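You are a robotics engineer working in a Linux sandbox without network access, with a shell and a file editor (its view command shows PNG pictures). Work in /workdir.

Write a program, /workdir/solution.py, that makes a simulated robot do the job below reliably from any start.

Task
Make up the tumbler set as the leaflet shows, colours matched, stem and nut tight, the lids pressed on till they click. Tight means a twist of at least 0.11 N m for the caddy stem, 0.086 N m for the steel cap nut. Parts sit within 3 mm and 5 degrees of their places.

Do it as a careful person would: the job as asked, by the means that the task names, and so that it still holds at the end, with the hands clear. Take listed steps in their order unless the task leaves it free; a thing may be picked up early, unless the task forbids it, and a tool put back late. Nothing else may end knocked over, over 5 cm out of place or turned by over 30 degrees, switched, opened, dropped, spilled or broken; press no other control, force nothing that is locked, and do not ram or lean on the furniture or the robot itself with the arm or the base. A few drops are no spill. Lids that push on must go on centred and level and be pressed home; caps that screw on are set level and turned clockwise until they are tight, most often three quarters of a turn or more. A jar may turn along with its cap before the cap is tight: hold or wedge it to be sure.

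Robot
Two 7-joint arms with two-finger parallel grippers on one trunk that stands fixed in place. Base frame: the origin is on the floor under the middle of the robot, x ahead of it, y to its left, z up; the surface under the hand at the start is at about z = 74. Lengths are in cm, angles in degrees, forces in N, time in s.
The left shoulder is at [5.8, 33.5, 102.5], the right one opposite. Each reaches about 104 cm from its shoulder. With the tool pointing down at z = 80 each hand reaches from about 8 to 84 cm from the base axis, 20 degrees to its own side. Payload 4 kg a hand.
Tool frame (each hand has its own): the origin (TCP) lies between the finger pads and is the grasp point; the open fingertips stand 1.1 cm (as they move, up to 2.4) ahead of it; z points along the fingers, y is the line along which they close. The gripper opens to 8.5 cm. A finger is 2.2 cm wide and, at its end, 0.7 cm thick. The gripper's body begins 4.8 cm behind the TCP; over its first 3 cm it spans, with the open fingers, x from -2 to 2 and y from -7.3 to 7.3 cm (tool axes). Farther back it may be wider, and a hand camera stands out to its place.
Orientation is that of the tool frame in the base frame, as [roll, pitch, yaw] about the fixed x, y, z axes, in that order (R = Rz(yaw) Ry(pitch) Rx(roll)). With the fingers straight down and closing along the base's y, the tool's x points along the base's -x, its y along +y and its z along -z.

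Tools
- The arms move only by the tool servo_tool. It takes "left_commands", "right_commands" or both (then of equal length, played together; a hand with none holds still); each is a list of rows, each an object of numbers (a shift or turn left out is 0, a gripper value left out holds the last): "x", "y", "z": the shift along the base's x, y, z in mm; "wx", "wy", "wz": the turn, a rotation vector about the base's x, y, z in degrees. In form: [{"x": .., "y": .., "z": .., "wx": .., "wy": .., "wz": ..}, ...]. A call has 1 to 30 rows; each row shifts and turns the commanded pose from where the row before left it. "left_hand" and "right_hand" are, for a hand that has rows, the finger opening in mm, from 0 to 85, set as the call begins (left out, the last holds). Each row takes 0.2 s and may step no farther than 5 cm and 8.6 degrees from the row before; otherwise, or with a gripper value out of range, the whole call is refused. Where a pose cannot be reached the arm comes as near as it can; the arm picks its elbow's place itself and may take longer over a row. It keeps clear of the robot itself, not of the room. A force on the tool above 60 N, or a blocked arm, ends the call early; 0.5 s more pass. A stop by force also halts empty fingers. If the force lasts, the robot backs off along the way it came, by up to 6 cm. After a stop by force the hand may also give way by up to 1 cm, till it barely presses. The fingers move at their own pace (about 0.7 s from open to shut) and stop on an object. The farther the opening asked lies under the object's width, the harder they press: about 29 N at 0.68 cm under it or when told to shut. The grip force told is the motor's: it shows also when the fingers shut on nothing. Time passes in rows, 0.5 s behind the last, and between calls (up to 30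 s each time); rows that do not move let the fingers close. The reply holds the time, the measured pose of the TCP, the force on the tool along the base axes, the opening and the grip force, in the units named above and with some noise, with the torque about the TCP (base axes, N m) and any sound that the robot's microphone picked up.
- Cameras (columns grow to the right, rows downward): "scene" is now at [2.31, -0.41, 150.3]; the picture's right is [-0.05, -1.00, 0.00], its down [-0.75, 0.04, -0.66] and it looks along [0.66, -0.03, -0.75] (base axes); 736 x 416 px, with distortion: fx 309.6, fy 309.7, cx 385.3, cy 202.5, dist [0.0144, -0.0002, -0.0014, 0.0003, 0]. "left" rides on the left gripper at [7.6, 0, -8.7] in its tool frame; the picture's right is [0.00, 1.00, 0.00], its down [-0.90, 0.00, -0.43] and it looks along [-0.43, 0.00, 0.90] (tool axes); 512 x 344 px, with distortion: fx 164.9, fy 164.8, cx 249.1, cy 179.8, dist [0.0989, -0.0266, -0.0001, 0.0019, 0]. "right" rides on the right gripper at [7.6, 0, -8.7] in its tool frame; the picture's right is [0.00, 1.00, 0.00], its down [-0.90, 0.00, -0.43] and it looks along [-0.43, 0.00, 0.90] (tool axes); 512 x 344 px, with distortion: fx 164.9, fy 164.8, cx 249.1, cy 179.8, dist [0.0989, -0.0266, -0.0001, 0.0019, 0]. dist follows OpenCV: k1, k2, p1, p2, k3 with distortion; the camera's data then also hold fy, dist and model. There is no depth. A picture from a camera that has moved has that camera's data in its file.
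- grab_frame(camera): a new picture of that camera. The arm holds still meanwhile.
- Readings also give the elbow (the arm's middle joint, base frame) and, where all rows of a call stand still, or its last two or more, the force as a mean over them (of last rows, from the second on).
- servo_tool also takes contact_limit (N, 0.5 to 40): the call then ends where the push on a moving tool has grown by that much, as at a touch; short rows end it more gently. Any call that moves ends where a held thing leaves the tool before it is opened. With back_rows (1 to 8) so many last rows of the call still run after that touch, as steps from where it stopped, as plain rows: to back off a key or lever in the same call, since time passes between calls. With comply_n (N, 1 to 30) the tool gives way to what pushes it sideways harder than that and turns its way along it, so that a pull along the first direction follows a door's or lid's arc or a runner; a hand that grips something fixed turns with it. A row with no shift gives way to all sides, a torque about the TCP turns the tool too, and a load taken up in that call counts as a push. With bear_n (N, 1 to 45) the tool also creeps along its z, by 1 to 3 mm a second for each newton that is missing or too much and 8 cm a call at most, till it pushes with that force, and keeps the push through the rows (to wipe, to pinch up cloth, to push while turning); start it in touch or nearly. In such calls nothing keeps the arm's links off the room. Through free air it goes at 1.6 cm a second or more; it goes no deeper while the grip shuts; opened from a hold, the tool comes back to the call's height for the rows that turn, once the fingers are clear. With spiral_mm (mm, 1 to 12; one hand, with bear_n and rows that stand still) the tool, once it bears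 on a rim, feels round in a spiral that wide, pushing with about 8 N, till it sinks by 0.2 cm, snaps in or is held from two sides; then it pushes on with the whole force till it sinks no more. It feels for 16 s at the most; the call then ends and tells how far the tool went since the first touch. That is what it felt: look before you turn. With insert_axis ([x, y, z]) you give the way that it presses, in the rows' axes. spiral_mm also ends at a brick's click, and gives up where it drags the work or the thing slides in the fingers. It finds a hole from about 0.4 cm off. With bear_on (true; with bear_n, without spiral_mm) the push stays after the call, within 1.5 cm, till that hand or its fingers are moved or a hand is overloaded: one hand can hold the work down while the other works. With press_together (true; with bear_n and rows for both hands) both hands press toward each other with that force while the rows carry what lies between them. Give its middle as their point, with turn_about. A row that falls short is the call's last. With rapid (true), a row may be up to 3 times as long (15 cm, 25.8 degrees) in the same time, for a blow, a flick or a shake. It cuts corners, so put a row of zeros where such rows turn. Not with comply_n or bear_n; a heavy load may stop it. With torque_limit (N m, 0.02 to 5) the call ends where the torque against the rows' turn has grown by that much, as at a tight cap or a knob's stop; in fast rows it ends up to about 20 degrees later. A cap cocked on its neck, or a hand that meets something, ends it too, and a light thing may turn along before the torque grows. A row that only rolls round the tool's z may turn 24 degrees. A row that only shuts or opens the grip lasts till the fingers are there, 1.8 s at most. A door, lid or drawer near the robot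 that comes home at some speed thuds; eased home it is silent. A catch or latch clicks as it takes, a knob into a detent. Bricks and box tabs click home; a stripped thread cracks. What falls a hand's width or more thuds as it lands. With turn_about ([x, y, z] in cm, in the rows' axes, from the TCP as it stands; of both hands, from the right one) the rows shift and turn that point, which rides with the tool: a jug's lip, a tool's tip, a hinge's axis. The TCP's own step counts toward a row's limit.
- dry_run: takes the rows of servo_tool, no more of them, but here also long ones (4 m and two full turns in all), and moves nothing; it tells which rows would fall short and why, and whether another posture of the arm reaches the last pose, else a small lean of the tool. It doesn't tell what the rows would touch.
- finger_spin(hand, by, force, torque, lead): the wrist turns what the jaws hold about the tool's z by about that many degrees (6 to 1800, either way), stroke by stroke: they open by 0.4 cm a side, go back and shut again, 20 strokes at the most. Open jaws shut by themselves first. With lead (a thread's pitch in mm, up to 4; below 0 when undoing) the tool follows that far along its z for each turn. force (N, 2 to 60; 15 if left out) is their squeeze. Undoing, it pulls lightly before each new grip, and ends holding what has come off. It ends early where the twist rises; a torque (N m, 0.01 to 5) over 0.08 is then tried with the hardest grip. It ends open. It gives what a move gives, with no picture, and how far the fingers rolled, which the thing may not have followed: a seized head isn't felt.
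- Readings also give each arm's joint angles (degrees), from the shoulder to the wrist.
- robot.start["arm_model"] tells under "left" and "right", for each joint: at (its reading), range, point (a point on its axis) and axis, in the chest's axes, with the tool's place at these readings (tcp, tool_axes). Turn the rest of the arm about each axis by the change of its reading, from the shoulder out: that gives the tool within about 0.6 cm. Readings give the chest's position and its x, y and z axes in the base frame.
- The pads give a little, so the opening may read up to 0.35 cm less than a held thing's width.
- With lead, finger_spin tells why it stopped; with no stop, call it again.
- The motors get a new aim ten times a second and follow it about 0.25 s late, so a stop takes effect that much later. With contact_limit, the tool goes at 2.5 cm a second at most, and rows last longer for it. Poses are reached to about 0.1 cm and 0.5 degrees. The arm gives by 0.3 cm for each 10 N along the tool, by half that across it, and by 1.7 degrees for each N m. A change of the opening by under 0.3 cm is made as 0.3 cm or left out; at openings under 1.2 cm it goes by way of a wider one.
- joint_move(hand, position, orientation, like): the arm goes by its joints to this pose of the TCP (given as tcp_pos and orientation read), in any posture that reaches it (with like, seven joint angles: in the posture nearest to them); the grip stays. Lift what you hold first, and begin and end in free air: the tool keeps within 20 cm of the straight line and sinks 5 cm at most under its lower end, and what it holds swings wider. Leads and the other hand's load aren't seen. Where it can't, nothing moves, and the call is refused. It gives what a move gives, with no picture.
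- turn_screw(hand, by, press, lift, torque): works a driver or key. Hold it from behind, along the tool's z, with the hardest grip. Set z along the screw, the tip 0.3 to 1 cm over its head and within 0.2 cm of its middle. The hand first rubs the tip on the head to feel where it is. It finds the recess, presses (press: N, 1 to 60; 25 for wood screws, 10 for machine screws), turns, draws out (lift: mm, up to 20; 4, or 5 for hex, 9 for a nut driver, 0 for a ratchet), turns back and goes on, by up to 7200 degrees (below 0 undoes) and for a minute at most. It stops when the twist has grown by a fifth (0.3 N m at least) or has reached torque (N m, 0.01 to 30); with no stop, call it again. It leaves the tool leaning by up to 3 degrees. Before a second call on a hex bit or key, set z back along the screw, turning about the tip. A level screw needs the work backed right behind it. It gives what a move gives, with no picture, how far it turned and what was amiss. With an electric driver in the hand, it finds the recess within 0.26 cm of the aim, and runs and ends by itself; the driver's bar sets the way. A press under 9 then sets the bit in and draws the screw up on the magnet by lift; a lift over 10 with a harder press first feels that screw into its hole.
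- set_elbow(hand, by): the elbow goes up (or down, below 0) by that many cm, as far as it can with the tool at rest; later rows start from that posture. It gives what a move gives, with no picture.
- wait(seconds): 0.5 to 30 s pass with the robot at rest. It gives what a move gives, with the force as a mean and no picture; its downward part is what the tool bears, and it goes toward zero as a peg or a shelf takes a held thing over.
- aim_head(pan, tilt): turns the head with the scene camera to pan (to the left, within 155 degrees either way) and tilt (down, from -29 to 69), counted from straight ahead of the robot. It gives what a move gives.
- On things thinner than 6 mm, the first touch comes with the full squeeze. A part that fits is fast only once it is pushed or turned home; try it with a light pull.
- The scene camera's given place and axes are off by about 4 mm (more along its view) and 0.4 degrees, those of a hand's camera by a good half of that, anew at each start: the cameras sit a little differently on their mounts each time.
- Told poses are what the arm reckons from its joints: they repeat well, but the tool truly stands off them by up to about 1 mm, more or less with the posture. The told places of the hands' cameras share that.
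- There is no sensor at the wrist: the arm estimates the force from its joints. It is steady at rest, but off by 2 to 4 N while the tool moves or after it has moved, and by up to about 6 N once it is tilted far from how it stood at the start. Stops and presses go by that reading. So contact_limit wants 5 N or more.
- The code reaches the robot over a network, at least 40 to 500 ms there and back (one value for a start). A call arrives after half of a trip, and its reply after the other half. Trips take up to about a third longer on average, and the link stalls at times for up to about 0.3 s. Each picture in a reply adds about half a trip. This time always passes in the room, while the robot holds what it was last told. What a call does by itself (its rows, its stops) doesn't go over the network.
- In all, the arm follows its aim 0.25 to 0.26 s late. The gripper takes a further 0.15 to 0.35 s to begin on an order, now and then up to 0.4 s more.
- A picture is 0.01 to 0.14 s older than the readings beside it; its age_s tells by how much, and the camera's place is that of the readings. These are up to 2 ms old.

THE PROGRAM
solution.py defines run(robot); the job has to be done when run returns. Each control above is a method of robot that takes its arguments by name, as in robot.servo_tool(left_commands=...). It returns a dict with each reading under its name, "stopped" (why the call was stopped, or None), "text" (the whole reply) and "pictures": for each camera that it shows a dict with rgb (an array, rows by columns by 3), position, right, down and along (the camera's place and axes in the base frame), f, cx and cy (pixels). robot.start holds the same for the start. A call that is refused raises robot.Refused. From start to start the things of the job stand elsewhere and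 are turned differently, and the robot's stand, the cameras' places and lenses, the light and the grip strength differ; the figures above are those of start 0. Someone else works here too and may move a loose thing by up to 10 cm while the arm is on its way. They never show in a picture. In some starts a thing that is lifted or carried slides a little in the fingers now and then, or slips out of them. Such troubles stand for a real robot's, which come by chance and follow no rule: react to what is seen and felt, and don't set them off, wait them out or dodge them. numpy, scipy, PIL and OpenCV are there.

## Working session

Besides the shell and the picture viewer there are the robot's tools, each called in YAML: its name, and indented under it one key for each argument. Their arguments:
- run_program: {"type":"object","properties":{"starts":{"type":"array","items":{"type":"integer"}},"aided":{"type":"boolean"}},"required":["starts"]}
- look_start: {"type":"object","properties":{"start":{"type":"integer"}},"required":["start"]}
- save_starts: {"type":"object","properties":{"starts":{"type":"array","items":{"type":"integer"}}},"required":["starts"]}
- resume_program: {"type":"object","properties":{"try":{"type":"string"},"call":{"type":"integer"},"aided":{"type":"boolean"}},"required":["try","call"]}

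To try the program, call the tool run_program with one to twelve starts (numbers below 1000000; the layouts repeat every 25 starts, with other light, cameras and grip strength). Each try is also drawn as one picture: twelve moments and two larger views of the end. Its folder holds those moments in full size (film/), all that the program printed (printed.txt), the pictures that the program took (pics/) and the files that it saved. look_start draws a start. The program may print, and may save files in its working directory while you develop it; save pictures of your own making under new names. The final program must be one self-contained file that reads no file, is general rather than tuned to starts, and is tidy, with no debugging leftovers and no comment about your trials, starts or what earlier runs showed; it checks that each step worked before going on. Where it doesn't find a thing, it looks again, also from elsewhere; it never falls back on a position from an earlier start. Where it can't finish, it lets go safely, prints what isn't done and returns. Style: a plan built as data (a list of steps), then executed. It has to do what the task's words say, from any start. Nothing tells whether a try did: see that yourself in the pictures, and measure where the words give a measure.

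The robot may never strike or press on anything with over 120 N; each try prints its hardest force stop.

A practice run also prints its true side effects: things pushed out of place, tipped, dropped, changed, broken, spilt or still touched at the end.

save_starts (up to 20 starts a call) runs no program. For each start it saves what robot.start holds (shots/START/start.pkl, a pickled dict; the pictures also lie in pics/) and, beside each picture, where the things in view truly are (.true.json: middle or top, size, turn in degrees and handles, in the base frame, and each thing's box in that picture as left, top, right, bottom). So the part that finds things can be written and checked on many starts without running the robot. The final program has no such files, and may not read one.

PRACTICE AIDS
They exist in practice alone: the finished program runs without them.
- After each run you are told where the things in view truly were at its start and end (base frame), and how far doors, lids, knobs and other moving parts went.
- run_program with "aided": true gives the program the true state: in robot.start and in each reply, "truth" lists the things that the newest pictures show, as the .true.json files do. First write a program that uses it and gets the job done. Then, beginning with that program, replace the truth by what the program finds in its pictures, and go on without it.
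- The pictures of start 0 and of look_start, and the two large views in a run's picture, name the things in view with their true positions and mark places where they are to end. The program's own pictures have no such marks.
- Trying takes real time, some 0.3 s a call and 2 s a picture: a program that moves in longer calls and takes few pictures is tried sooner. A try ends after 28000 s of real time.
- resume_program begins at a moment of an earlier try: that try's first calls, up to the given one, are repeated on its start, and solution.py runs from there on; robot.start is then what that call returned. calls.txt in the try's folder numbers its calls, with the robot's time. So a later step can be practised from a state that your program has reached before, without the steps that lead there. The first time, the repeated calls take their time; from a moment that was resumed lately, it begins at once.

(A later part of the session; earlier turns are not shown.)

```bash
cd /workdir && ls . src dev runs | head -120 && wc -l src/*.py && cat src/10_head.py
```

```text
.:
__pycache__
dev
pics
runs
shots
solution.py
src
start0

dev:
base0.py
build.sh
cam.py
e1.py
e10.py
e11.py
e12.py
e13.py
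e14.py
e15.py
e16.py
e17.py
e2.py
e3.py
e4.py
e5.py
e6.py
e7.py
e8.py
e9.py
ex.py
fake.py
kin.py
lib.py
m.png
m2.png
m_right2.npy
meas.py
mont.py
plan_all.sh
show.py
t_plan.py
t_scene.py
tail_exp.py
truths.py
truths.txt

runs:
003_start1
004_start0
005_start1
005_start10
005_start11
005_start12
005_start2
005_start3
005_start4
005_start5
005_start6
005_start7
005_start8
005_start9
006_start2
007_start4
008_start4
009_start4
010_start4
011_start4
012_start4
013_start4
014_start4
015_start4
016_start4
017_start4
018_start4
019_start4
020_start4
021_start4
022_start4
023_start4
024_start4
025_start4

src:
10_head.py
20_vision.py
30_arm.py
40_room.py
50_bench.py
60_job.py
  261 src/10_head.py
  378 src/20_vision.py
  263 src/30_arm.py
  106 src/40_room.py
   53 src/50_bench.py
  400 src/60_job.py
 1461 total
"""Make up the tumbler set: stem, grip, nut, boots, tumblers, lids and straws, in the leaflet's order.

Lengths are in cm, angles in degrees, forces in N; places are in the base frame unless said otherwise.
"""
import math
from dataclasses import dataclass, field, replace
from itertools import permutations

import cv2
import numpy as np
from scipy.ndimage import gaussian_filter1d
from scipy.spatial.transform import Rotation

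# ----------------------------------------------------------------------------------------------
# What the kit and the robot measure
# ----------------------------------------------------------------------------------------------

TABLE = 74.0
TRAY_FLOOR = TABLE + 0.6
TRAY_RIM = TABLE + 1.25
TRAY_HALF = np.array([15.2, 14.2])
CADDY_TOP = TABLE + 2.2
CADDY_HALF = 8.5
WELLS = 4.4 * np.array([[1, 1, 0], [1, -1, 0], [-1, -1, 0], [-1, 1, 0]])
RING_RADIUS = 3.17
STUD_HEIGHT = 1.1
COLOURS = ("purple", "green", "orange", "teal")
UP = np.array([0.0, 0.0, 1.0])


@dataclass(frozen=True)
class Shape:
    """A round part: its solid sections (radius, bottom, top) and the circles (radius, height) that show as edges."""
    sections: tuple
    circles: tuple

    @property
    def radius(self):
        return max(section[0] for section in self.sections)

    @property
    def height(self):
        return self.sections[-1][2]


SHAPES = {
    "stem": Shape(((0.88, 0, 15.0), (0.25, 15.0, 17.9)), ((0.88, 0), (0.88, 15.0), (0.22, 17.9))),
    "grip": Shape(((2.2, 0, 1.8),), ((2.2, 0), (2.17, 1.77), (0.35, 1.8))),
    "nut": Shape(((0.93, 0, 1.25), (0.8, 1.25, 1.65)), ((0.95, 0), (0.81, 1.65))),
    "boot": Shape(((2.5, 0, 2.6),), ((2.48, 0), (2.5, 2.58), (2.16, 2.58))),
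    "tumbler": Shape(((2.1, 0, 9.5),), ((2.08, 0), (1.77, 9.5))),
    "lid": Shape(((1.75, 0, 0.7), (2.2, 0.7, 1.7)), ((2.2, 0.7), (2.16, 1.66), (0.52, 1.7))),
    "straw": Shape(((0.4, 0, 11.6), (0.6, 11.6, 14.2)), ((0.4, 0), (0.6, 11.6), (0.6, 14.2), (0.3, 14.2))),
    "holder": Shape(((1.1, 0, 3.4),), ((1.1, 0), (1.1, 3.4))),
}

# Hue, saturation and brightness (as a multiple of the table's) after white balance.
TINTS = {
    "purple": ((255, 305), (0.22, 2), (0.2, 9)),
    "green": ((78, 135), (0.22, 2), (0.2, 9)),
    "teal": ((158, 198), (0.24, 2), (0.2, 9)),
    "orange": ((12, 35), (0.56, 2), (0.3, 9)),
    "brown": ((8, 29), (0.28, 0.7), (0.25, 1.45)),
    "wood": ((29, 52), (0.26, 0.8), (0.5, 9)),
}


class Trouble(Exception):
    """A step did not work out; it may be tried again."""


def turn(vector):
    """The rotation matrix of a rotation vector in degrees."""
    return Rotation.from_rotvec(vector, degrees=True).as_matrix()


def unit(vector):
    return vector / np.maximum(np.linalg.norm(vector, axis=-1, keepdims=True), 1e-9)


def wrap(angle):
    return (angle + 180.0) % 360.0 - 180.0


def flat(vector):
    """The horizontal length of a vector, or of each of many."""
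    return np.linalg.norm(np.asarray(vector)[..., :2], axis=-1)


def ring(count):
    """Horizontal unit vectors spread evenly round a circle."""
    angles = (np.arange(count) + 0.5) * 2 * math.pi / count
    return np.stack([np.cos(angles), np.sin(angles), np.zeros(count)], axis=1)


def grid(*axes):
    return np.stack(np.meshgrid(*axes, indexing="ij"), axis=-1).reshape(-1, len(axes))


def steps(half, step):
    """Evenly spaced values from about -half to half, zero among them."""
    count = int(round(half / step))
    return np.arange(-count, count + 1) * step


def tip_reach(width):
    """How far the fingertips stand ahead of the TCP at an opening."""
    return 1.1 + 0.94 * (math.sqrt(5.715 ** 2 - (width / 2 - 0.5) ** 2) - 4.31)


def hand_boxes(width):
    """The gripper at an opening, as boxes (lower corner, upper corner) in the tool frame."""
    half, tip = width / 2, tip_reach(width)
    finger = [((-1.1, half, tip - 1.5), (1.1, half + 0.8, tip)),
              ((-1.1, half, tip - 3.8), (1.1, half + 1.2, tip - 1.5)),
              ((-1.8, half - 0.2, tip - 5.2), (1.8, half + 3.2, tip - 3.8)),
              ((-2.0, max(half - 1.6, 0), -7.8), (2.0, min(half + 4.4, 7.3), tip - 5.2))]
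    mirrored = [((lo[0], -hi[1], lo[2]), (hi[0], -lo[1], hi[2])) for lo, hi in finger]
    body = [((-2.0, -3.6, -7.8), (2.0, 3.6, -4.8)),
            ((-2.0, -7.3, -10.3), (2.0, 7.3, -6.8)),
            ((-5.9, -2.3, -12.2), (-3.0, 2.3, -8.3)),
            ((-3.8, -2.2, -22.0), (3.8, 2.2, -10.2)),
            ((-2.2, -3.8, -22.0), (2.2, 3.8, -10.2)),
            ((-4.8, -6.0, -36.0), (4.8, 6.0, -21.0)),
            ((3.0, -4.7, -17.5), (8.5, 4.7, -13.5)),
            ((5.7, -2.3, -11.8), (10.4, 2.3, -7.8))]
    return np.array(finger + mirrored + body, float)


@dataclass
class Pose:
    pos: np.ndarray
    rot: np.ndarray = field(default_factory=lambda: np.eye(3))

    @property
    def axis(self):
        return self.rot[:, 2]

    @property
    def tilt(self):
        return math.degrees(math.acos(np.clip(self.axis[2], -1, 1)))

    @property
    def yaw(self):
        return math.degrees(math.atan2(self.rot[1, 0], self.rot[0, 0]))

    def place(self, local):
        return np.asarray(local, float) @ self.rot.T + self.pos

    def local(self, points):
        return (np.asarray(points, float) - self.pos) @ self.rot

    def inverse(self):
        return Pose(-self.pos @ self.rot, self.rot.T)

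    def shifted(self, by):
        return Pose(self.pos + by, self.rot)

    def __matmul__(self, other):
        return Pose(self.place(other.pos), self.rot @ other.rot)


@dataclass(eq=False)
class Part:
    """A round part; its pose has the origin in the middle of its foot and z along its axis.

    In a grip, `squash` is the share of its width that is left along its y.
    """
    kind: str
    colour: str
    pose: Pose = None
    fitted: bool = False
    squash: float = 1.0

    @property
    def shape(self):
        return SHAPES[self.kind]

    @property
    def name(self):
        return f"{self.colour} {self.kind}" if self.colour in COLOURS else self.kind

    def outline(self, eye):
        """Points on the edges that may show from the eye, and their tangents, in the part's frame."""
        points, tangents = [], []
        for radius, height in self.shape.circles:
            spokes = ring(max(12, int(radius * 24)))
            points.append(spokes * radius + UP * height)
            tangents.append(np.cross(UP, spokes))
        bearing = math.atan2(eye[1], eye[0])
        for radius, bottom, top in self.shape.sections:
            if flat(eye) > 1.2 * radius and top - bottom > 0.5:
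                heights = np.arange(bottom + 0.2, top - 0.1, 0.3)[:, None]
                for side in (-1, 1):
                    angle = bearing + side * math.acos(radius / flat(eye))
                    points.append(radius * np.array([math.cos(angle), math.sin(angle), 0]) + UP * heights)
                    tangents.append(UP + 0 * heights)
        points, tangents = np.concatenate(points), np.concatenate(tangents)
        shown = ~self.blocks(points, eye, -0.07)
        return points[shown] * [1, self.squash, 1], tangents[shown] * [1, self.squash, 1]

    def hulls(self, margin):
        """Sets of points whose convex hulls make up the part."""
        return [self.pose.place(np.concatenate([ring(16) * (radius + margin) + UP * z for z in (bottom, top)]))
                for radius, bottom, top in self.shape.sections]

    def skin(self):
        """Points spread over the part's surface."""
        return self.pose.place(np.concatenate([
            ring(max(3, int(radius * 8))) * radius + UP * z for radius, bottom, top in self.shape.sections
            for z in np.linspace(bottom, top, int((top - bottom) / 0.9) + 2)] + [[UP * self.shape.height]]))

    def blocks(self, points, eye, margin):
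        """Which of the points (in the part's frame) the part hides from the eye."""
        rays = eye - points
        rise = np.where(abs(rays[:, 2]) < 1e-6, 1e-6, rays[:, 2])
        nearest = -np.sum(points[:, :2] * rays[:, :2], axis=1) / np.maximum(flat(rays) ** 2, 1e-9)
        hidden = np.zeros(len(points), bool)
        for radius, bottom, top in self.shape.sections:
            ends = (np.array([[bottom - margin], [top + margin]]) - points[:, 2]) / rise
            first, last = np.maximum(ends.min(axis=0), 0), np.minimum(ends.max(axis=0), 1)
            closest = points + np.minimum(np.maximum(nearest, first), last)[:, None] * rays
            hidden |= (first < last) & (flat(closest) < radius + margin)
        return hidden


@dataclass(eq=False)
class Caddy:
    """The wooden base; its pose has the origin in the middle of its top."""
    pose: Pose
    colours: tuple = ()

    def well(self, colour):
        return self.pose.place(WELLS[self.colours.index(colour)])

    @staticmethod
    def outline(eye):
        spokes = ring(48)
        points = np.concatenate([well + RING_RADIUS * spokes for well in WELLS])
        return points, np.tile(np.cross(UP, spokes), (len(WELLS), 1))

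    def hulls(self, margin):
        sides = np.linspace(-1, 1, 5) * (CADDY_HALF + margin)
        return [self.pose.place(grid(sides, sides, [TABLE - CADDY_TOP, 0]))]

    def skin(self):
        return self.pose.place([UP * STUD_HEIGHT])

    @staticmethod
    def blocks(points, eye, margin):
        """Which of the points (in the caddy's frame) lie under its top as seen from the eye."""
        crossing = points + (eye - points) * (-points[:, 2] / (eye[2] - points[:, 2]))[:, None]
        return (points[:, 2] < margin) & (abs(crossing[:, :2]).max(axis=1) < CADDY_HALF + margin)


def square_outline(half, step):
    """Points along the sides of a rectangle with these half lengths."""
    along_x, along_y = np.arange(-half[0], half[0], step), np.arange(-half[1], half[1], step)
    return np.concatenate([grid(along_x, [-half[1], half[1]], [0]), grid([-half[0], half[0]], along_y, [0])])
```

```bash
cd /workdir && cat src/20_vision.py
```

```text
# ----------------------------------------------------------------------------------------------
# Pictures
# ----------------------------------------------------------------------------------------------

class View:
    """One picture with its camera. `mount` corrects the told camera pose; `hand` is (tool pose, opening)."""

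    def __init__(self, picture, mount=None, hand=None, balance=None):
        self.image = picture["rgb"].astype(np.float32)
        left, _, right = np.linalg.svd(np.array([picture["right"], picture["down"], picture["along"]], float).T)
        self.told = Pose(np.array(picture["position"], float), left @ right)
        self.pose = self.told @ mount if mount else self.told
        self.focal = np.array([picture["f"], picture.get("fy", picture["f"])])
        self.centre = np.array([picture["cx"], picture["cy"]])
        self.lens = np.array(picture.get("dist", np.zeros(5)), float)
        self.hand = hand
        self.smooth = cv2.GaussianBlur(self.image, (0, 0), 0.7)
        greys = self.read(self.smooth, grid(np.arange(46.0, 84), np.arange(-55.0, 50), [TABLE]))
        greys = greys[(greys.min(axis=1) > 45) & (np.ptp(greys, axis=1) < 0.3 * greys.max(axis=1))]
        if len(greys) < 20:
            greys = np.full((1, 3), 120.0)
        self.balance = np.median(greys / greys.mean(axis=1, keepdims=True), axis=0) if balance is None else balance
        self.hsv = cv2.cvtColor((self.smooth / self.balance / np.median(greys)).astype(np.float32), cv2.COLOR_RGB2HSV)
        soft = cv2.GaussianBlur(self.image, (0, 0), 1.0)
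        self.slopes = [cv2.Sobel(soft, cv2.CV_32F, 1 - k, k, scale=0.125) for k in (0, 1)]

    @property
    def eye(self):
        return self.pose.pos

    def project(self, points):
        """The pixels of points; those far outside the lens's field land outside the picture."""
        local = self.pose.local(points)
        plane = local[..., :2] / np.maximum(local[..., 2:], 1e-3)
        x, y = plane[..., 0], plane[..., 1]
        square = np.minimum(x * x + y * y, 3.6)
        k1, k2, p1, p2, k3 = self.lens
        radial = 1 + square * (k1 + square * (k2 + square * k3))
        tangential = np.stack([2 * p1 * x * y + p2 * (square + 2 * x * x),
                               2 * p2 * x * y + p1 * (square + 2 * y * y)], axis=-1)
        bent = plane * radial[..., None] + np.where(square[..., None] < 3.6, tangential, 0)
        return np.clip(bent * self.focal + self.centre, -1e4, 1e4)

    @staticmethod
    def sample(image, pixels, method=cv2.INTER_LINEAR):
        """The image's values at an array of pixels."""
        listed = np.asarray(pixels, np.float32).reshape(-1, 2)
        padded = np.concatenate([listed, np.zeros((1024 - len(listed) % 1024, 2), np.float32)])
        values = cv2.remap(image, padded.reshape(-1, 1024, 2), None, method)
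        return values.reshape(-1, *image.shape[2:])[:len(listed)].reshape(pixels.shape[:-1] + image.shape[2:])

    def read(self, image, points):
        return self.sample(image, self.project(points))

    def tint(self, colour):
        """For each pixel, from 0 to 1, how well it has that colour."""
        share = np.ones(self.hsv.shape[:2], np.float32)
        for channel, ((low, high), ramp) in enumerate(zip(TINTS[colour], (5.0, 0.1, 0.15))):
            value = self.hsv[..., channel]
            share *= np.clip(np.minimum(value - low, high - value) / ramp + 0.5, 0, 1)
        return share

    def shows(self, points, others=(), margin=0.15):
        """Which of the points lie in the picture, hidden neither by the gripper nor by the other things."""
        listed = points.reshape(-1, 3)
        pixels = self.project(listed)
        shown = np.all((pixels > 3) & (pixels < np.array(self.image.shape[1::-1]) - 4), axis=1)
        if self.hand:
            tool, width = self.hand
            eye = tool.local(self.eye)
            rays = tool.local(listed) - eye
            rays = np.where(abs(rays) < 1e-6, 1e-6, rays)
            for low, high in hand_boxes(width)[:-3]:
                first, second = (low - 0.08 - eye) / rays, (high + 0.08 - eye) / rays
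                enter, leave = np.minimum(first, second).max(axis=1), np.maximum(first, second).min(axis=1)
                shown &= ~((enter < leave) & (enter < 1.05) & (leave > 0))
        for other in others:
            shown &= ~other.blocks(other.pose.local(listed), other.pose.local(self.eye), margin)
        return shown.reshape(points.shape[:-1])

    def unexplained(self, others, margin=0.3):
        """For each pixel, 1 where it shows neither the gripper nor one of the other things."""
        hulls = [hull for other in others for hull in other.hulls(margin)]
        if self.hand:
            tool, width = self.hand
            hulls += [tool.place(grid(*np.linspace(low - 0.1, high + 0.1, 4).T))
                      for low, high in hand_boxes(width)[:-5]]
        mask = np.ones(self.image.shape[:2], np.float32)
        for hull in hulls:
            hull = hull[self.pose.local(hull)[:, 2] > 1.0]
            if len(hull) > 2:
                cv2.fillConvexPoly(mask, cv2.convexHull(np.rint(self.project(hull)).astype(np.int32)), 0.0)
        return mask

    def edges(self, thing, pose, others):
        """The visible outline of a thing: points in its own frame, their pixels and the normals there."""
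        points, tangents = thing.outline(pose.local(self.eye))
        shown = self.shows(pose.place(points), others)
        points, tangents = points[shown], tangents[shown]
        pixels = self.project(pose.place(points))
        along = unit(self.project(pose.place(points + 0.01 * tangents)) - pixels)
        return points, pixels, along[:, ::-1] * [1, -1]

    def edge_strength(self, pixels, normals):
        """From 0 to 1, how strong an edge runs through each pixel, across its normal."""
        across = sum(self.sample(slope, pixels) * normals[..., k:k + 1] for k, slope in enumerate(self.slopes))
        strength = np.linalg.norm(across, axis=-1)
        return strength / (strength + 14.0)

    def trace(self, pixels, normals, reach):
        """The strongest edge within reach of each pixel along its normal: where it is, and a weight for it."""
        offsets = steps(reach + 1.5, 0.25)
        profiles = self.sample(self.image, pixels[:, None] + offsets[:, None] * normals[:, None], cv2.INTER_CUBIC)
        slope = 4 * np.linalg.norm(gaussian_filter1d(profiles, 2.4, axis=1, order=1, mode="nearest"), axis=2)
        before, middle, after = slope[:, :-2], slope[:, 1:-1], slope[:, 2:]
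        offsets = offsets[1:-1]
        peaks = (middle > before) & (middle >= after) & (abs(offsets) <= reach)
        merit = peaks * middle * np.exp(-0.5 * (offsets / reach) ** 2)
        best = (np.arange(len(pixels)), merit.argmax(axis=1))
        bend = np.minimum(before[best] - 2 * middle[best] + after[best], -1e-6)
        found = offsets[best[1]] + np.clip(0.125 * (before[best] - after[best]) / bend, -0.25, 0.25)
        return pixels + found[:, None] * normals, np.clip((middle[best] - 5) / 20, 0, 1) * peaks[best]


# ----------------------------------------------------------------------------------------------
# Measuring things by their edges
# ----------------------------------------------------------------------------------------------

@dataclass
class Freedom:
    """How a pose may change: about a pivot in the thing, by shifts and turns along `axes`, with these spreads."""
    spread: tuple
    axes: np.ndarray = field(default_factory=lambda: np.eye(3))
    pivot: np.ndarray = field(default_factory=lambda: np.zeros(3))

    def apply(self, pose, change):
        rot = turn(self.axes @ change[3:]) @ pose.rot
        return Pose(pose.place(self.pivot) + self.axes @ change[:3] - rot @ self.pivot, rot)


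STANDING = Freedom((2, 2, 0.001, 0.001, 0.001, 0.001))
LYING_FLAT = Freedom((2, 2, 0.001, 0.001, 0.001, 10))


@dataclass
class Fit:
    """A measured pose, with the share of the visible outline that lies on edges and how many points that has."""
    pose: Pose
    support: float
    points: int

    @property
    def good(self):
        return self.support > 0.45 and self.points >= 20


def best_match(views, thing, pose, changes, freedom=STANDING, others=()):
    """Of the given changes to a pose, the pose whose outline lies best on edges, and how well."""
    turns = Rotation.from_rotvec(changes[:, 3:] @ freedom.axes.T, degrees=True).as_matrix()
    total, count = np.zeros(len(changes)), 0
    for view in views:
        points, _, normals = view.edges(thing, pose, others)
        arms = (points - freedom.pivot) @ pose.rot.T
        moved = arms @ turns.transpose(0, 2, 1) + (pose.place(freedom.pivot) + changes[:, :3] @ freedom.axes.T)[:, None]
        total += view.edge_strength(view.project(moved), normals).sum(axis=1)
        count += len(points)
    return freedom.apply(pose, changes[total.argmax()]), total.max() / max(count, 1)


def solve(misfit, weights, values, spread):
    """Robust least squares of misfits in pixels, with values that are expected near zero."""
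    for _ in range(4):
        now = misfit(values)
        slopes = np.stack([(misfit(values + 1e-3 * step) - now) / 1e-3 for step in np.eye(len(values))], axis=1)
        trust = weights / (1 + (now / 0.5) ** 2)
        values = values - np.linalg.solve(slopes.T @ (slopes * trust[:, None]) + np.diag(spread ** -2.0),
                                          slopes.T @ (now * trust) + values / spread ** 2)
    return values


def measure(views, thing, start, freedom=STANDING, others=(), search=0.0, mount_spread=None):
    """Fit a thing's outline to the edges in the views, starting within `search` of a pose.

    With `mount_spread` the mount of the camera that took the views is fitted too, and the views take it on.
    """
    if search:
        near = steps(search, max(0.08, search / 12))
        start = best_match(views, thing, start, grid(near, near, [0], [0], [0], [0]), STANDING, others)[0]
    spread = np.array(freedom.spread + (mount_spread or ()), float)
    values = np.zeros(len(spread))

    def pose_for(trial):
        if mount_spread:
            for view in views:
                view.pose = view.told @ Pose(trial[6:9], turn(trial[9:]))
        return freedom.apply(start, trial[:6])

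    def misfit(trial):
        pose = pose_for(trial)
        return np.concatenate([np.sum((view.project(pose.place(points)) - found) * normals, axis=1)
                               for view, points, found, normals, _ in traced])

    for reach in (5, 3, 2, 1.5) if mount_spread else (2.5, 1.5, 1.25):
        current, traced = pose_for(values), []
        for view in views:
            points, pixels, normals = view.edges(thing, current, others)
            found, weights = view.trace(pixels, normals, reach)
            traced.append((view, points, found, normals, weights))
        weights = np.concatenate([entry[-1] for entry in traced])
        if len(weights) < 8:
            return Fit(start, 0.0, len(weights))
        values = solve(misfit, weights, values, spread)
    support = np.mean((abs(misfit(values)) < 0.8) & (weights > 0.1))
    return Fit(pose_for(values), float(support), len(weights))


# ----------------------------------------------------------------------------------------------
# Finding things by their colour and size
# ----------------------------------------------------------------------------------------------

WORK_AREA = (np.arange(44.0, 88.0, 0.4), np.arange(-70.0, 62.0, 0.4))


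def from_above(view, layer, height):
    """A map of the work area at a height, read from a layer of the picture."""
    return view.read(layer.astype(np.float32), grid(*WORK_AREA, [height])).reshape(len(WORK_AREA[0]), -1)


def find_square(chart, inside, outside, height, yaws):
    """The level pose at which the chart is high at the inside points and low at the outside points, and its score."""
    size = int(np.linalg.norm(outside, axis=1).max() / 0.4) + 2
    best = (None, 0.0)
    for yaw in yaws:
        kernel = np.zeros((2 * size + 1, 2 * size + 1), np.float32)
        for points, sign in ((inside, 1.0), (outside, -1.0)):
            cells = np.rint((points @ turn(UP * yaw).T)[:, :2] / 0.4).astype(int) + size
            np.add.at(kernel, tuple(cells.T), sign / len(points))
        score = cv2.filter2D(chart, -1, kernel, borderType=cv2.BORDER_CONSTANT)
        row, column = np.unravel_index(score.argmax(), score.shape)
        if score.max() > best[1]:
            best = (Pose(np.array([WORK_AREA[0][row], WORK_AREA[1][column], height]), turn(UP * yaw)), score.max())
    return best


def find_caddy(view):
    """The caddy, or None."""
    wood = from_above(view, np.maximum(view.tint("wood"), view.tint("orange")), CADDY_TOP)
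    pose, score = find_square(wood, square_outline([8.0, 8.0], 0.2), square_outline([10.0, 9.4], 0.2), CADDY_TOP,
                              steps(44, 2))
    if score < 0.4:
        return None
    caddy = Caddy(pose)
    near = steps(1.4, 0.2)
    pose = best_match([view], caddy, pose, grid(near, near, [0], [0], [0], steps(4, 2)))[0]
    caddy.pose = measure([view], caddy, pose, LYING_FLAT).pose
    return caddy


def ring_colours(view, caddy):
    """The colour of each well's ring: the four colours dealt out so that they suit the picture best."""
    shades = np.array([np.median(view.read(view.image, caddy.pose.place(well + 2.92 * ring(36))), axis=0)
                       for well in WELLS]) / view.balance
    shades = np.log(shades / shades.mean(axis=1, keepdims=True))
    looks = {"purple": (0.2, -0.8, 0.6), "green": (-0.1, 0.7, -0.6), "orange": (0.7, 0.0, -0.7),
             "teal": (-0.8, 0.3, 0.5)}
    return max(permutations(COLOURS), key=lambda order: np.sum(shades * [looks[colour] for colour in order]))


def find_tray(view, caddy, outward):
    """The pose of the tray to the left (1) or right (-1) of the caddy, known by its thin wooden rim, or None."""
    red, _, blue = (view.smooth / view.balance).transpose(2, 0, 1)
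    warmth = from_above(view, (red - blue) / (red + blue + 20), TRAY_RIM)
    lines = np.clip(cv2.morphologyEx(warmth, cv2.MORPH_TOPHAT, np.ones((5, 5))) / 0.1, 0, 1)
    lines *= from_above(view, view.unexplained([caddy]), TRAY_RIM) * (outward * (WORK_AREA[1] - caddy.pose.pos[1]) > 0)
    outside = np.concatenate([square_outline(TRAY_HALF + gap, 0.2) for gap in (-1.4, 1.4)])
    pose, score = find_square(lines.astype(np.float32), square_outline(TRAY_HALF, 0.2), outside, TRAY_RIM, steps(20, 1))
    return pose if score > 0.25 else None


def floor_at(places, trays):
    """The height of the tray or table under each place."""
    heights = np.full(len(places), TABLE)
    for tray in trays:
        heights[np.all(abs(tray.local(places)[:, :2]) < TRAY_HALF, axis=1)] = TRAY_FLOOR
    return heights


def probes(kind):
    """Points (away from the camera, sideways, up) of a standing part: in its colour, beside it, and in its hole."""
    radius, bottom, top = max(SHAPES[kind].sections)
    tall = top - bottom > 3
    heights = np.linspace(bottom + 0.3, top - (2.6 if kind == "tumbler" else 0.3), 8 if tall else 2)
    arc = ring(16)
    near, far = arc[arc[:, 0] < 0], arc[arc[:, 0] > 0]
    inside = [near[1:-1] * (radius - 0.3) + UP * height for height in heights]
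    beside = [grid([0], [-radius - 0.5, radius + 0.5], heights), near * (radius + 0.5) + UP * bottom]
    hole = np.zeros((0, 3))
    if kind == "tumbler":
        hole = arc * 1.2 + UP * top
    else:
        inside.append(arc * (radius - 0.3) + UP * top)
        beside.append(far * (radius + 0.5) + UP * top)
    if kind in ("lid", "grip"):
        hole = arc[::4] * 0.12 + UP * (top - 0.1)
    if kind == "boot":
        inside.append(arc * 0.4 + UP * top)
    return np.concatenate(inside), np.concatenate(beside), hole


def glint(view, feet, free):
    """For each foot place, how much it looks like bare steel: a grey highlight, darker all round; NaN if hidden."""
    top = feet + UP * (SHAPES["nut"].height - 0.4)
    layers = np.dstack([view.hsv[..., 2], view.hsv[..., 1], free])
    middle, around = view.read(layers, top), view.read(layers, top[:, None] + 0.85 * ring(10))
    contrast = (middle[:, 0] - around[..., 0].max(axis=1)) / np.maximum(middle[:, 0], 0.3)
    grey = np.clip((0.42 - np.maximum(middle[:, 1], np.median(around[..., 1], axis=1))) / 0.12, 0, 1)
    shown = (middle[:, 2] > 0.9) & (around[..., 2].mean(axis=1) > 0.75)
    return np.where(shown, np.clip(contrast / 0.25, 0, 1.5) * grey, np.nan)


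def likeness(view, part, feet, free):
    """For each foot place, how much the free pixels look like the part standing there; NaN where it is hidden."""
    if part.kind == "nut":
        return glint(view, feet, free)
    away = unit((feet - view.eye) * [1, 1, 0])
    frames = np.stack([away, np.cross(UP, away), UP + 0 * away], axis=1)
    layers = np.dstack([view.tint(part.colour) * free, view.hsv[..., 2] * free, free])

    def means(points):
        tint, bright, share = view.read(layers, feet[:, None] + points @ frames).mean(axis=1).T
        return tint / np.maximum(share, 0.01), bright / np.maximum(share, 0.01), share

    inside, beside, hole = probes(part.kind)
    filled, bright, share = means(inside)
    score = filled - 0.7 * means(beside)[0]
    if part.kind == "tumbler":
        _, in_mouth, mouth_share = means(hole)
        score = np.minimum(score / 0.85, 1) * (0.4 + 0.6 * np.clip((0.7 - in_mouth) / 0.4, 0, 1))
        share = np.minimum(2 * share, mouth_share)
    elif hole.size:
        score *= 0.8 + 0.2 * np.clip(2.5 * (1 - means(hole)[1] / np.maximum(bright, 0.01)), 0, 1)
    return np.where(share > 0.4, score * np.minimum(0.7 + 0.4 * share, 1), np.nan)


def spot(view, part, trays, others, around=None, within=1.2):
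    """The pose where the standing part shows best, anywhere or around a place, and its score (NaN if hidden)."""
    free = view.unexplained(others)
    if around is None:
        feet = grid(*WORK_AREA, [TABLE])
    else:
        near = steps(within, 0.2 if within < 3 else 0.3)
        feet = grid(near, near, [0]) + around
    feet[:, 2] = floor_at(feet, trays)
    if len(feet) > 1000 and part.colour in TINTS:
        tint = cv2.blur(view.tint(part.colour) * free, (5, 5))
        _, bottom, top = max(part.shape.sections)
        feet = feet[np.mean([view.read(tint, feet + UP * z) for z in np.linspace(bottom, top, 5)], axis=0) > 0.15]
    elif len(feet) <= 1000 and np.mean(np.isnan(likeness(view, part, feet[::7], free))) > 0.3:
        return None, math.nan
    scores = likeness(view, part, feet, free) if len(feet) else np.array([np.nan])
    if np.all(np.isnan(scores)):
        return None, math.nan
    return Pose(feet[np.nanargmax(scores)]), float(np.nanmax(scores))


def spot_all(view, parts, trays, others):
    """Find standing parts anywhere in a view, the clearest first; sets their poses and returns those found."""
    found = []
    for needed in (0.85, 0.72, 0.55):
        for part in parts:
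            if part not in found:
                pose, score = spot(view, part, trays, list(others) + found)
                if score > needed:
                    part.pose = pose
                    found.append(part)
    return found
```

```bash
cd /workdir && cat src/30_arm.py src/40_room.py
```

```text
# ----------------------------------------------------------------------------------------------
# The arms
# ----------------------------------------------------------------------------------------------

UPPER_ARM, FOREARM, WRIST_TO_TCP = 42.08, 31.43, 31.0
LONGEST_REACH = 72.6
WIDEST_WRIST_BEND = 110.0
USUAL_SWIVEL = 45.0
OPEN = 8.5


@dataclass
class Stance:
    """A tool pose with level jaws: the camera lies toward `azimuth`, and the hand leans that way by `lean`."""
    pos: np.ndarray
    azimuth: float
    lean: float

    @classmethod
    def of(cls, pose):
        return cls(pose.pos, math.degrees(math.atan2(pose.rot[0, 1], -pose.rot[1, 1])),
                   math.degrees(math.atan2(-pose.rot[2, 0], -pose.rot[2, 2])))

    @classmethod
    def aimed(cls, point, ahead, azimuth, lean):
        """The stance that has a point on its axis, so far ahead of the TCP."""
        return cls(point - ahead * cls(point, azimuth, lean).pose.axis, azimuth, lean)

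    @property
    def pose(self):
        azimuth, lean = math.radians(self.azimuth), math.radians(self.lean)
        out = np.array([math.cos(azimuth), math.sin(azimuth), 0.0])
        return Pose(self.pos, np.array([out * math.cos(lean) - UP * math.sin(lean), [out[1], -out[0], 0.0],
                                        -out * math.sin(lean) - UP * math.cos(lean)]).T)

    def shifted(self, by):
        return replace(self, pos=self.pos + by)

    def raised(self, by):
        return self.shifted(UP * by)

    def line_to(self, other, stride):
        """Stances along the straight way to another, no more than `stride` and 8 degrees apart."""
        shift, swing, tip = other.pos - self.pos, other.azimuth - self.azimuth, other.lean - self.lean
        count = max(1, math.ceil(max(np.linalg.norm(shift) / stride, math.hypot(swing, tip) / min(8.0, 4 * stride))))
        return [Stance(self.pos + share * shift, self.azimuth + share * swing, self.lean + share * tip)
                for share in np.arange(1, count + 1) / count]


def path_through(corners, stride):
    return [stance for first, second in zip(corners, corners[1:]) for stance in first.line_to(second, stride)]


class Chain:
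    """The kinematics of one arm."""

    def __init__(self, start, side):
        model, chest = start["arm_model"][side], np.array(start["chest position"], float)
        self.rest, self.limits = np.array(model["at"], float), np.array(model["range"], float)
        self.points, self.axes = np.array(model["point"]) + chest, unit(np.array(model["axis"], float))
        self.tool = Pose(np.array(model["tcp"]) + chest, np.array(model["tool_axes"], float).T)
        self.shoulder = self.points[1]
        self.outward = 1.0 if side == "left" else -1.0

    def forward(self, joints):
        """The tool's pose at these joint angles, and how it moves with each of them."""
        link, points, axes = Pose(np.zeros(3)), [], []
        for point, axis, rot in zip(self.points, self.axes, turn(self.axes * (joints - self.rest)[:, None])):
            points.append(link.place(point))
            axes.append(link.rot @ axis)
            link = link @ Pose(point - rot @ point, rot)
        tool = link @ self.tool
        return tool, np.vstack([np.cross(axes, tool.pos - np.array(points)).T / 100, np.transpose(axes)])

    def follow(self, joints, stances):
        """The joint angles after the stances, moving the joints as little as can be; None where a limit is met."""
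        lowest, highest = np.minimum(self.limits[:, 0] + 4, joints), np.maximum(self.limits[:, 1] - 4, joints)
        for stance in stances:
            goal = stance.pose
            for _ in range(2):
                tool, rates = self.forward(joints)
                miss = np.r_[(goal.pos - tool.pos) / 100, Rotation.from_matrix(goal.rot @ tool.rot.T).as_rotvec()]
                change = np.degrees(rates.T @ np.linalg.solve(rates @ rates.T + 1e-6 * np.eye(6), miss))
                joints = joints + change
                if abs(change).max() > 20:
                    return None
            if np.any(joints < lowest - 0.5) or np.any(joints > highest + 0.5):
                return None
        return joints

    def posture(self, pose):
        """Where the elbow and the wrist are at a tool pose, with the elbow swung outward as usual."""
        wrist = pose.pos - WRIST_TO_TCP * pose.axis
        span, line = np.linalg.norm(wrist - self.shoulder), unit(wrist - self.shoulder)
        along = (span ** 2 + UPPER_ARM ** 2 - FOREARM ** 2) / (2 * span)
        across = turn(-line * self.outward * USUAL_SWIVEL) @ unit(UP - line * line[2])
        return self.shoulder + along * line + math.sqrt(max(UPPER_ARM ** 2 - along ** 2, 0)) * across, wrist

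    def ease(self, stance):
        """How far a stance lies within the arm's reach and the wrist's bend, in cm; below zero it is out."""
        pose = stance.pose
        elbow, wrist = self.posture(pose)
        bend = math.degrees(math.acos(np.clip(unit(wrist - elbow) @ pose.axis, -1, 1)))
        span = np.linalg.norm(wrist - self.shoulder)
        return min(LONGEST_REACH - span, span - 32, (WIDEST_WRIST_BEND - bend) / 2, (bend - 18) / 2)

    def roll(self, stance):
        """The angle of the last joint at a stance."""
        pose = stance.pose
        elbow, wrist = self.posture(pose)
        hinge = np.cross(wrist - elbow, pose.axis) @ pose.rot
        return math.degrees(math.atan2(-self.outward * hinge[0], -hinge[1]))


@dataclass
class Hand:
    """A gripper at an opening; `load` is the part that it holds, and `hold` that part's pose in the tool frame."""
    chain: Chain
    width: float
    load: Part = None
    hold: Pose = None


class Link:
    """The robot's controls, with its newest readings."""

    def __init__(self, robot):
        self.robot, self.readings = robot, dict(robot.start)

    def call(self, control, **arguments):
        try:
            reply = getattr(self.robot, control)(**arguments)
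        except self.robot.Refused as refusal:
            raise Trouble(f"{control} was refused: {refusal}") from None
        self.readings.update(reply)
        return reply

    def picture(self, camera):
        return self.call("grab_frame", camera=camera)["pictures"][camera]


class Arm:
    """One arm with its gripper and camera."""

    def __init__(self, link, side):
        self.link, self.side = link, side
        self.chain = Chain(link.robot.start, side)
        self.aim = self.pose
        self.seat = self.pose.inverse() @ View(link.robot.start["pictures"][side]).told
        self.mount = self.balance = self.load = self.hold = None

    def read(self, name):
        return np.array(self.link.readings[f"{self.side}_{name}"], float)

    @property
    def pose(self):
        return Pose(self.read("tcp_pos"), Rotation.from_euler("xyz", self.read("orientation"), degrees=True).as_matrix())

    @property
    def stance(self):
        return Stance.of(self.pose)

    @property
    def width(self):
        return float(self.read("width"))

    @property
    def hand(self):
        return Hand(self.chain, self.width, self.load, self.hold)

    def near_turn(self, stance):
        """The stance, with its azimuth counted the short way round from the present one."""
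        now = Stance.of(self.aim).azimuth
        return replace(stance, azimuth=now + wrap(stance.azimuth - now))

    def play(self, stances, **options):
        """Send the tool through the stances, one row each; returns the last reply."""
        for first in range(0, len(stances), 30):
            rows = []
            for stance in stances[first:first + 30]:
                goal = stance.pose
                twist = Rotation.from_matrix(goal.rot @ self.aim.rot.T).as_rotvec(degrees=True)
                values = np.round(np.r_[10 * (goal.pos - self.aim.pos), twist], 4)
                rows.append(dict(zip(("x", "y", "z", "wx", "wy", "wz"), values.tolist())))
                self.aim = goal
            reply = self.link.call("servo_tool", **{f"{self.side}_commands": rows}, **options)
            if reply["stopped"] or "bear_n" in options or np.linalg.norm(self.pose.pos - self.aim.pos) > 1.5:
                self.aim = self.pose
                break
        return reply

    def sweep(self, stances):
        """Go through stances in free air."""
        stopped = self.play(stances)["stopped"]
        if stopped or np.linalg.norm(self.pose.pos - stances[-1].pos) > 1.5:
            raise Trouble(f"the {self.side} hand did not get through: {stopped or 'out of reach'}")

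    def glide(self, goal, stride=2.0, **options):
        """Move straight to a stance."""
        return self.play(Stance.of(self.aim).line_to(self.near_turn(goal), stride), **options)

    def stay(self, rows, **options):
        """Rows that stand still."""
        reply = self.link.call("servo_tool", **{f"{self.side}_commands": [{"x": 0.0}] * rows}, **options)
        if reply["stopped"] or "bear_n" in options:
            self.aim = self.pose
        return reply

    def spin(self, by, **options):
        """Turn the tool about the upright through its TCP; above zero is anticlockwise from above."""
        count = math.ceil(abs(by) / 8)
        for first in range(0, count, 30):
            rows = [{"wz": float(by / count)}] * min(30, count - first)
            if self.link.call("servo_tool", **{f"{self.side}_commands": rows}, **options)["stopped"]:
                break
        self.aim = self.pose

    def rise(self, by):
        """Go straight up, also after a press, which leaves the arm's own aim lower than the tool."""
        goal = Stance.of(self.aim).raised(by)
        self.glide(goal, 0.8)
        self.aim = self.pose
        if self.aim.pos[2] < goal.pos[2] - 0.3:
            self.glide(goal, 0.8)

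    def holding_upright(self, foot, azimuth):
        """The stance in which the held part stands upright on a place."""
        stance = Stance(foot, azimuth, math.degrees(math.atan2(-self.hold.axis[0], -self.hold.axis[2])))
        return stance.shifted(-stance.pose.rot @ self.hold.pos)

    def settle(self, goal, within=0.06):
        """Come to rest on a stance in free air, as exactly as the joints allow."""
        for _ in range(3):
            goal = self.near_turn(goal)
            self.play(Stance.of(self.aim).line_to(goal, 1.5) + [goal] * 3)
            if np.linalg.norm(self.pose.pos - goal.pos) < within:
                return
            self.aim = self.pose
        if np.linalg.norm(self.pose.pos - goal.pos) > 0.5:
            raise Trouble(f"the {self.side} hand does not get to its place")

    def jaws(self, width):
        """Set the opening and wait for the fingers."""
        return self.stay(1, **{f"{self.side}_hand": float(np.clip(10 * width, 0, 85))})

    def swing_to(self, stance, joints):
        """Go by the joints to a stance, in the posture nearest to the given one."""
        orientation = Rotation.from_matrix(stance.pose.rot).as_euler("xyz", degrees=True)
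        self.link.call("joint_move", hand=self.side, position=stance.pos.tolist(), orientation=orientation.tolist(),
                       like=[float(angle) for angle in joints])
        self.aim = self.pose

    def tidy_elbow(self):
        rise = self.chain.posture(self.pose)[0][2] - self.read("elbow")[2]
        if abs(rise) > 2.0:
            self.link.call("set_elbow", hand=self.side, by=float(rise))
            self.aim = self.pose

    def look(self):
        view = View(self.link.picture(self.side), self.mount, balance=self.balance)
        view.hand = (view.told @ self.seat.inverse(), self.width)
        return view

# ----------------------------------------------------------------------------------------------
# Keeping clear of things
# ----------------------------------------------------------------------------------------------

BOX_CORNERS = grid([0, 1], [0, 1], [0, 1])
TURNING_PLACES = ((48, 22, 101), (42, 12, 103), (42, 34, 106))


class Room:
    """What a hand has to keep clear of: points on the things that stand about, and the surfaces under them."""

    def __init__(self, things, trays, caddy):
        self.trays, self.caddy = trays, caddy
        rims = [tray.place(square_outline(TRAY_HALF, 0.8)) for tray in trays]
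        self.points = np.concatenate([thing.skin() for thing in things] + rims + [np.zeros((1, 3))])

    def floor(self, places):
        heights = floor_at(places, self.trays)
        if self.caddy.pose:
            heights[abs(self.caddy.pose.local(places)[:, :2]).max(axis=1) < CADDY_HALF + 0.3] = CADDY_TOP
        return heights

    def hand_gap(self, stance, width):
        """How far the hand is from the nearest thing (3 at most), and how high above the surface under it."""
        pose, boxes = stance.pose, hand_boxes(width)
        points = pose.local(self.points)
        points = points[np.all((points > boxes.min(axis=(0, 1)) - 3) & (points < boxes.max(axis=(0, 1)) + 3), axis=1)]
        outside = np.maximum(np.maximum(boxes[:, 0] - points[:, None], points[:, None] - boxes[:, 1]), 0)
        corners = pose.place(boxes[:, BOX_CORNERS, [0, 1, 2]].reshape(-1, 3))
        return np.linalg.norm(outside, axis=2).min(initial=3.0), np.min(corners[:, 2] - self.floor(corners))

    def part_gap(self, part):
        """How far a part is from the nearest thing or surface."""
        points, skin = part.pose.local(self.points), part.skin()
        gaps = [np.hypot(np.maximum(flat(points) - radius, 0),
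                         np.maximum(abs(points[:, 2] - (top + bottom) / 2) - (top - bottom) / 2, 0)).min()
                for radius, bottom, top in part.shape.sections]
        return min(*gaps, np.min(skin[:, 2] - self.floor(skin)))

    def gap(self, hand, stance):
        """How far a hand, with what it holds, would be from everything."""
        gaps = self.hand_gap(stance, hand.width)
        return min(*gaps, self.part_gap(replace(hand.load, pose=stance.pose @ hand.hold)) if hand.load else 3.0)

    def free(self, hand, corners):
        """Whether a way keeps within reach and well clear, or at least as clear as its ends are."""
        margin = min(1.8, self.gap(hand, corners[0]) - 0.15, self.gap(hand, corners[-1]) - 0.15)
        ease = min(0.0, hand.chain.ease(corners[0]) - 0.1)
        return margin > 0 and all(hand.chain.ease(stance) >= ease and self.gap(hand, stance) >= margin
                                  for stance in path_through(corners, 1.5))

    def way_out(self, hand, stance, place=TURNING_PLACES[0]):
        """The corners of a free way from a stance to a place near the robot, with the hand upright there; or None."""
        home = Stance(np.array(place, float) * [1, hand.chain.outward, 1], stance.azimuth, 0.0)
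        inward = unit((hand.chain.shoulder - stance.pos) * [1, 1, 0])
        headroom = max(rise for rise in range(9) if rise == 0 or hand.chain.ease(stance.raised(rise)) > 0)
        for rise, back in sorted(grid([0, 3, 7, 12, 18, 25], [0, 4, 10, 20]).tolist(), key=sum):
            for lean in (stance.lean, 0.0):
                corner = Stance(stance.pos + UP * rise + inward * back, stance.azimuth, lean)
                corners = [stance, stance.raised(min(rise, headroom)), corner, home]
                if hand.chain.ease(corner) > 0 and self.free(hand, corners):
                    return corners
        return None

    def ways(self, hand, start, goal):
        """Free ways between two stances, the simplest first.

        A way is one list of corners, or two: to a place near the robot, and on from there once the wrist has rolled.
        """
        goal = replace(goal, azimuth=start.azimuth + wrap(goal.azimuth - start.azimuth))
        if abs(goal.azimuth - start.azimuth) < 100:
            heights = max(start.pos[2], goal.pos[2]) + np.array([0, 3, 7, 12])
            for corners in [[start, goal]] + [[start, start.raised(height - start.pos[2]),
                                               goal.raised(height - goal.pos[2]), goal] for height in heights]:
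                if self.free(hand, corners):
                    yield [corners]
                    break
        for place in TURNING_PLACES:
            out, back = self.way_out(hand, start, place), self.way_out(hand, goal, place)
            if out and back and all(self.gap(hand, replace(out[-1], azimuth=way)) > 1.8 for way in range(0, 360, 20)):
                yield [out, back[::-1]]


def travel(room, arm, goal, then=()):
    """Take a hand through free air to a stance from which it can go on through the stances `then`, if there is a way."""
    arm.tidy_elbow()
    for way in room.ways(arm.hand, Stance.of(arm.aim), goal):
        end = way[-1][-1]
        onward = path_through([end] + [replace(stance, azimuth=end.azimuth) for stance in then], 3.5)
        legs = [path_through(corners, 3.5) for corners in way]
        joints = arm.read("joint angles")
        if len(way) == 2:
            joints = arm.chain.follow(joints, legs[0])
            if joints is None:
                continue
            joints[6] = wrap(joints[6] - arm.chain.outward * (way[1][0].azimuth - way[0][-1].azimuth))
        if len(way) == 2 and abs(joints[6]) > 172 or arm.chain.follow(joints, legs[-1] + onward) is None:
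            continue
        if len(way) == 2:
            arm.sweep(legs[0])
            arm.swing_to(way[1][0], joints)
        arm.sweep(legs[-1])
        arm.settle(goal, within=0.3)
        return True
    return False
```

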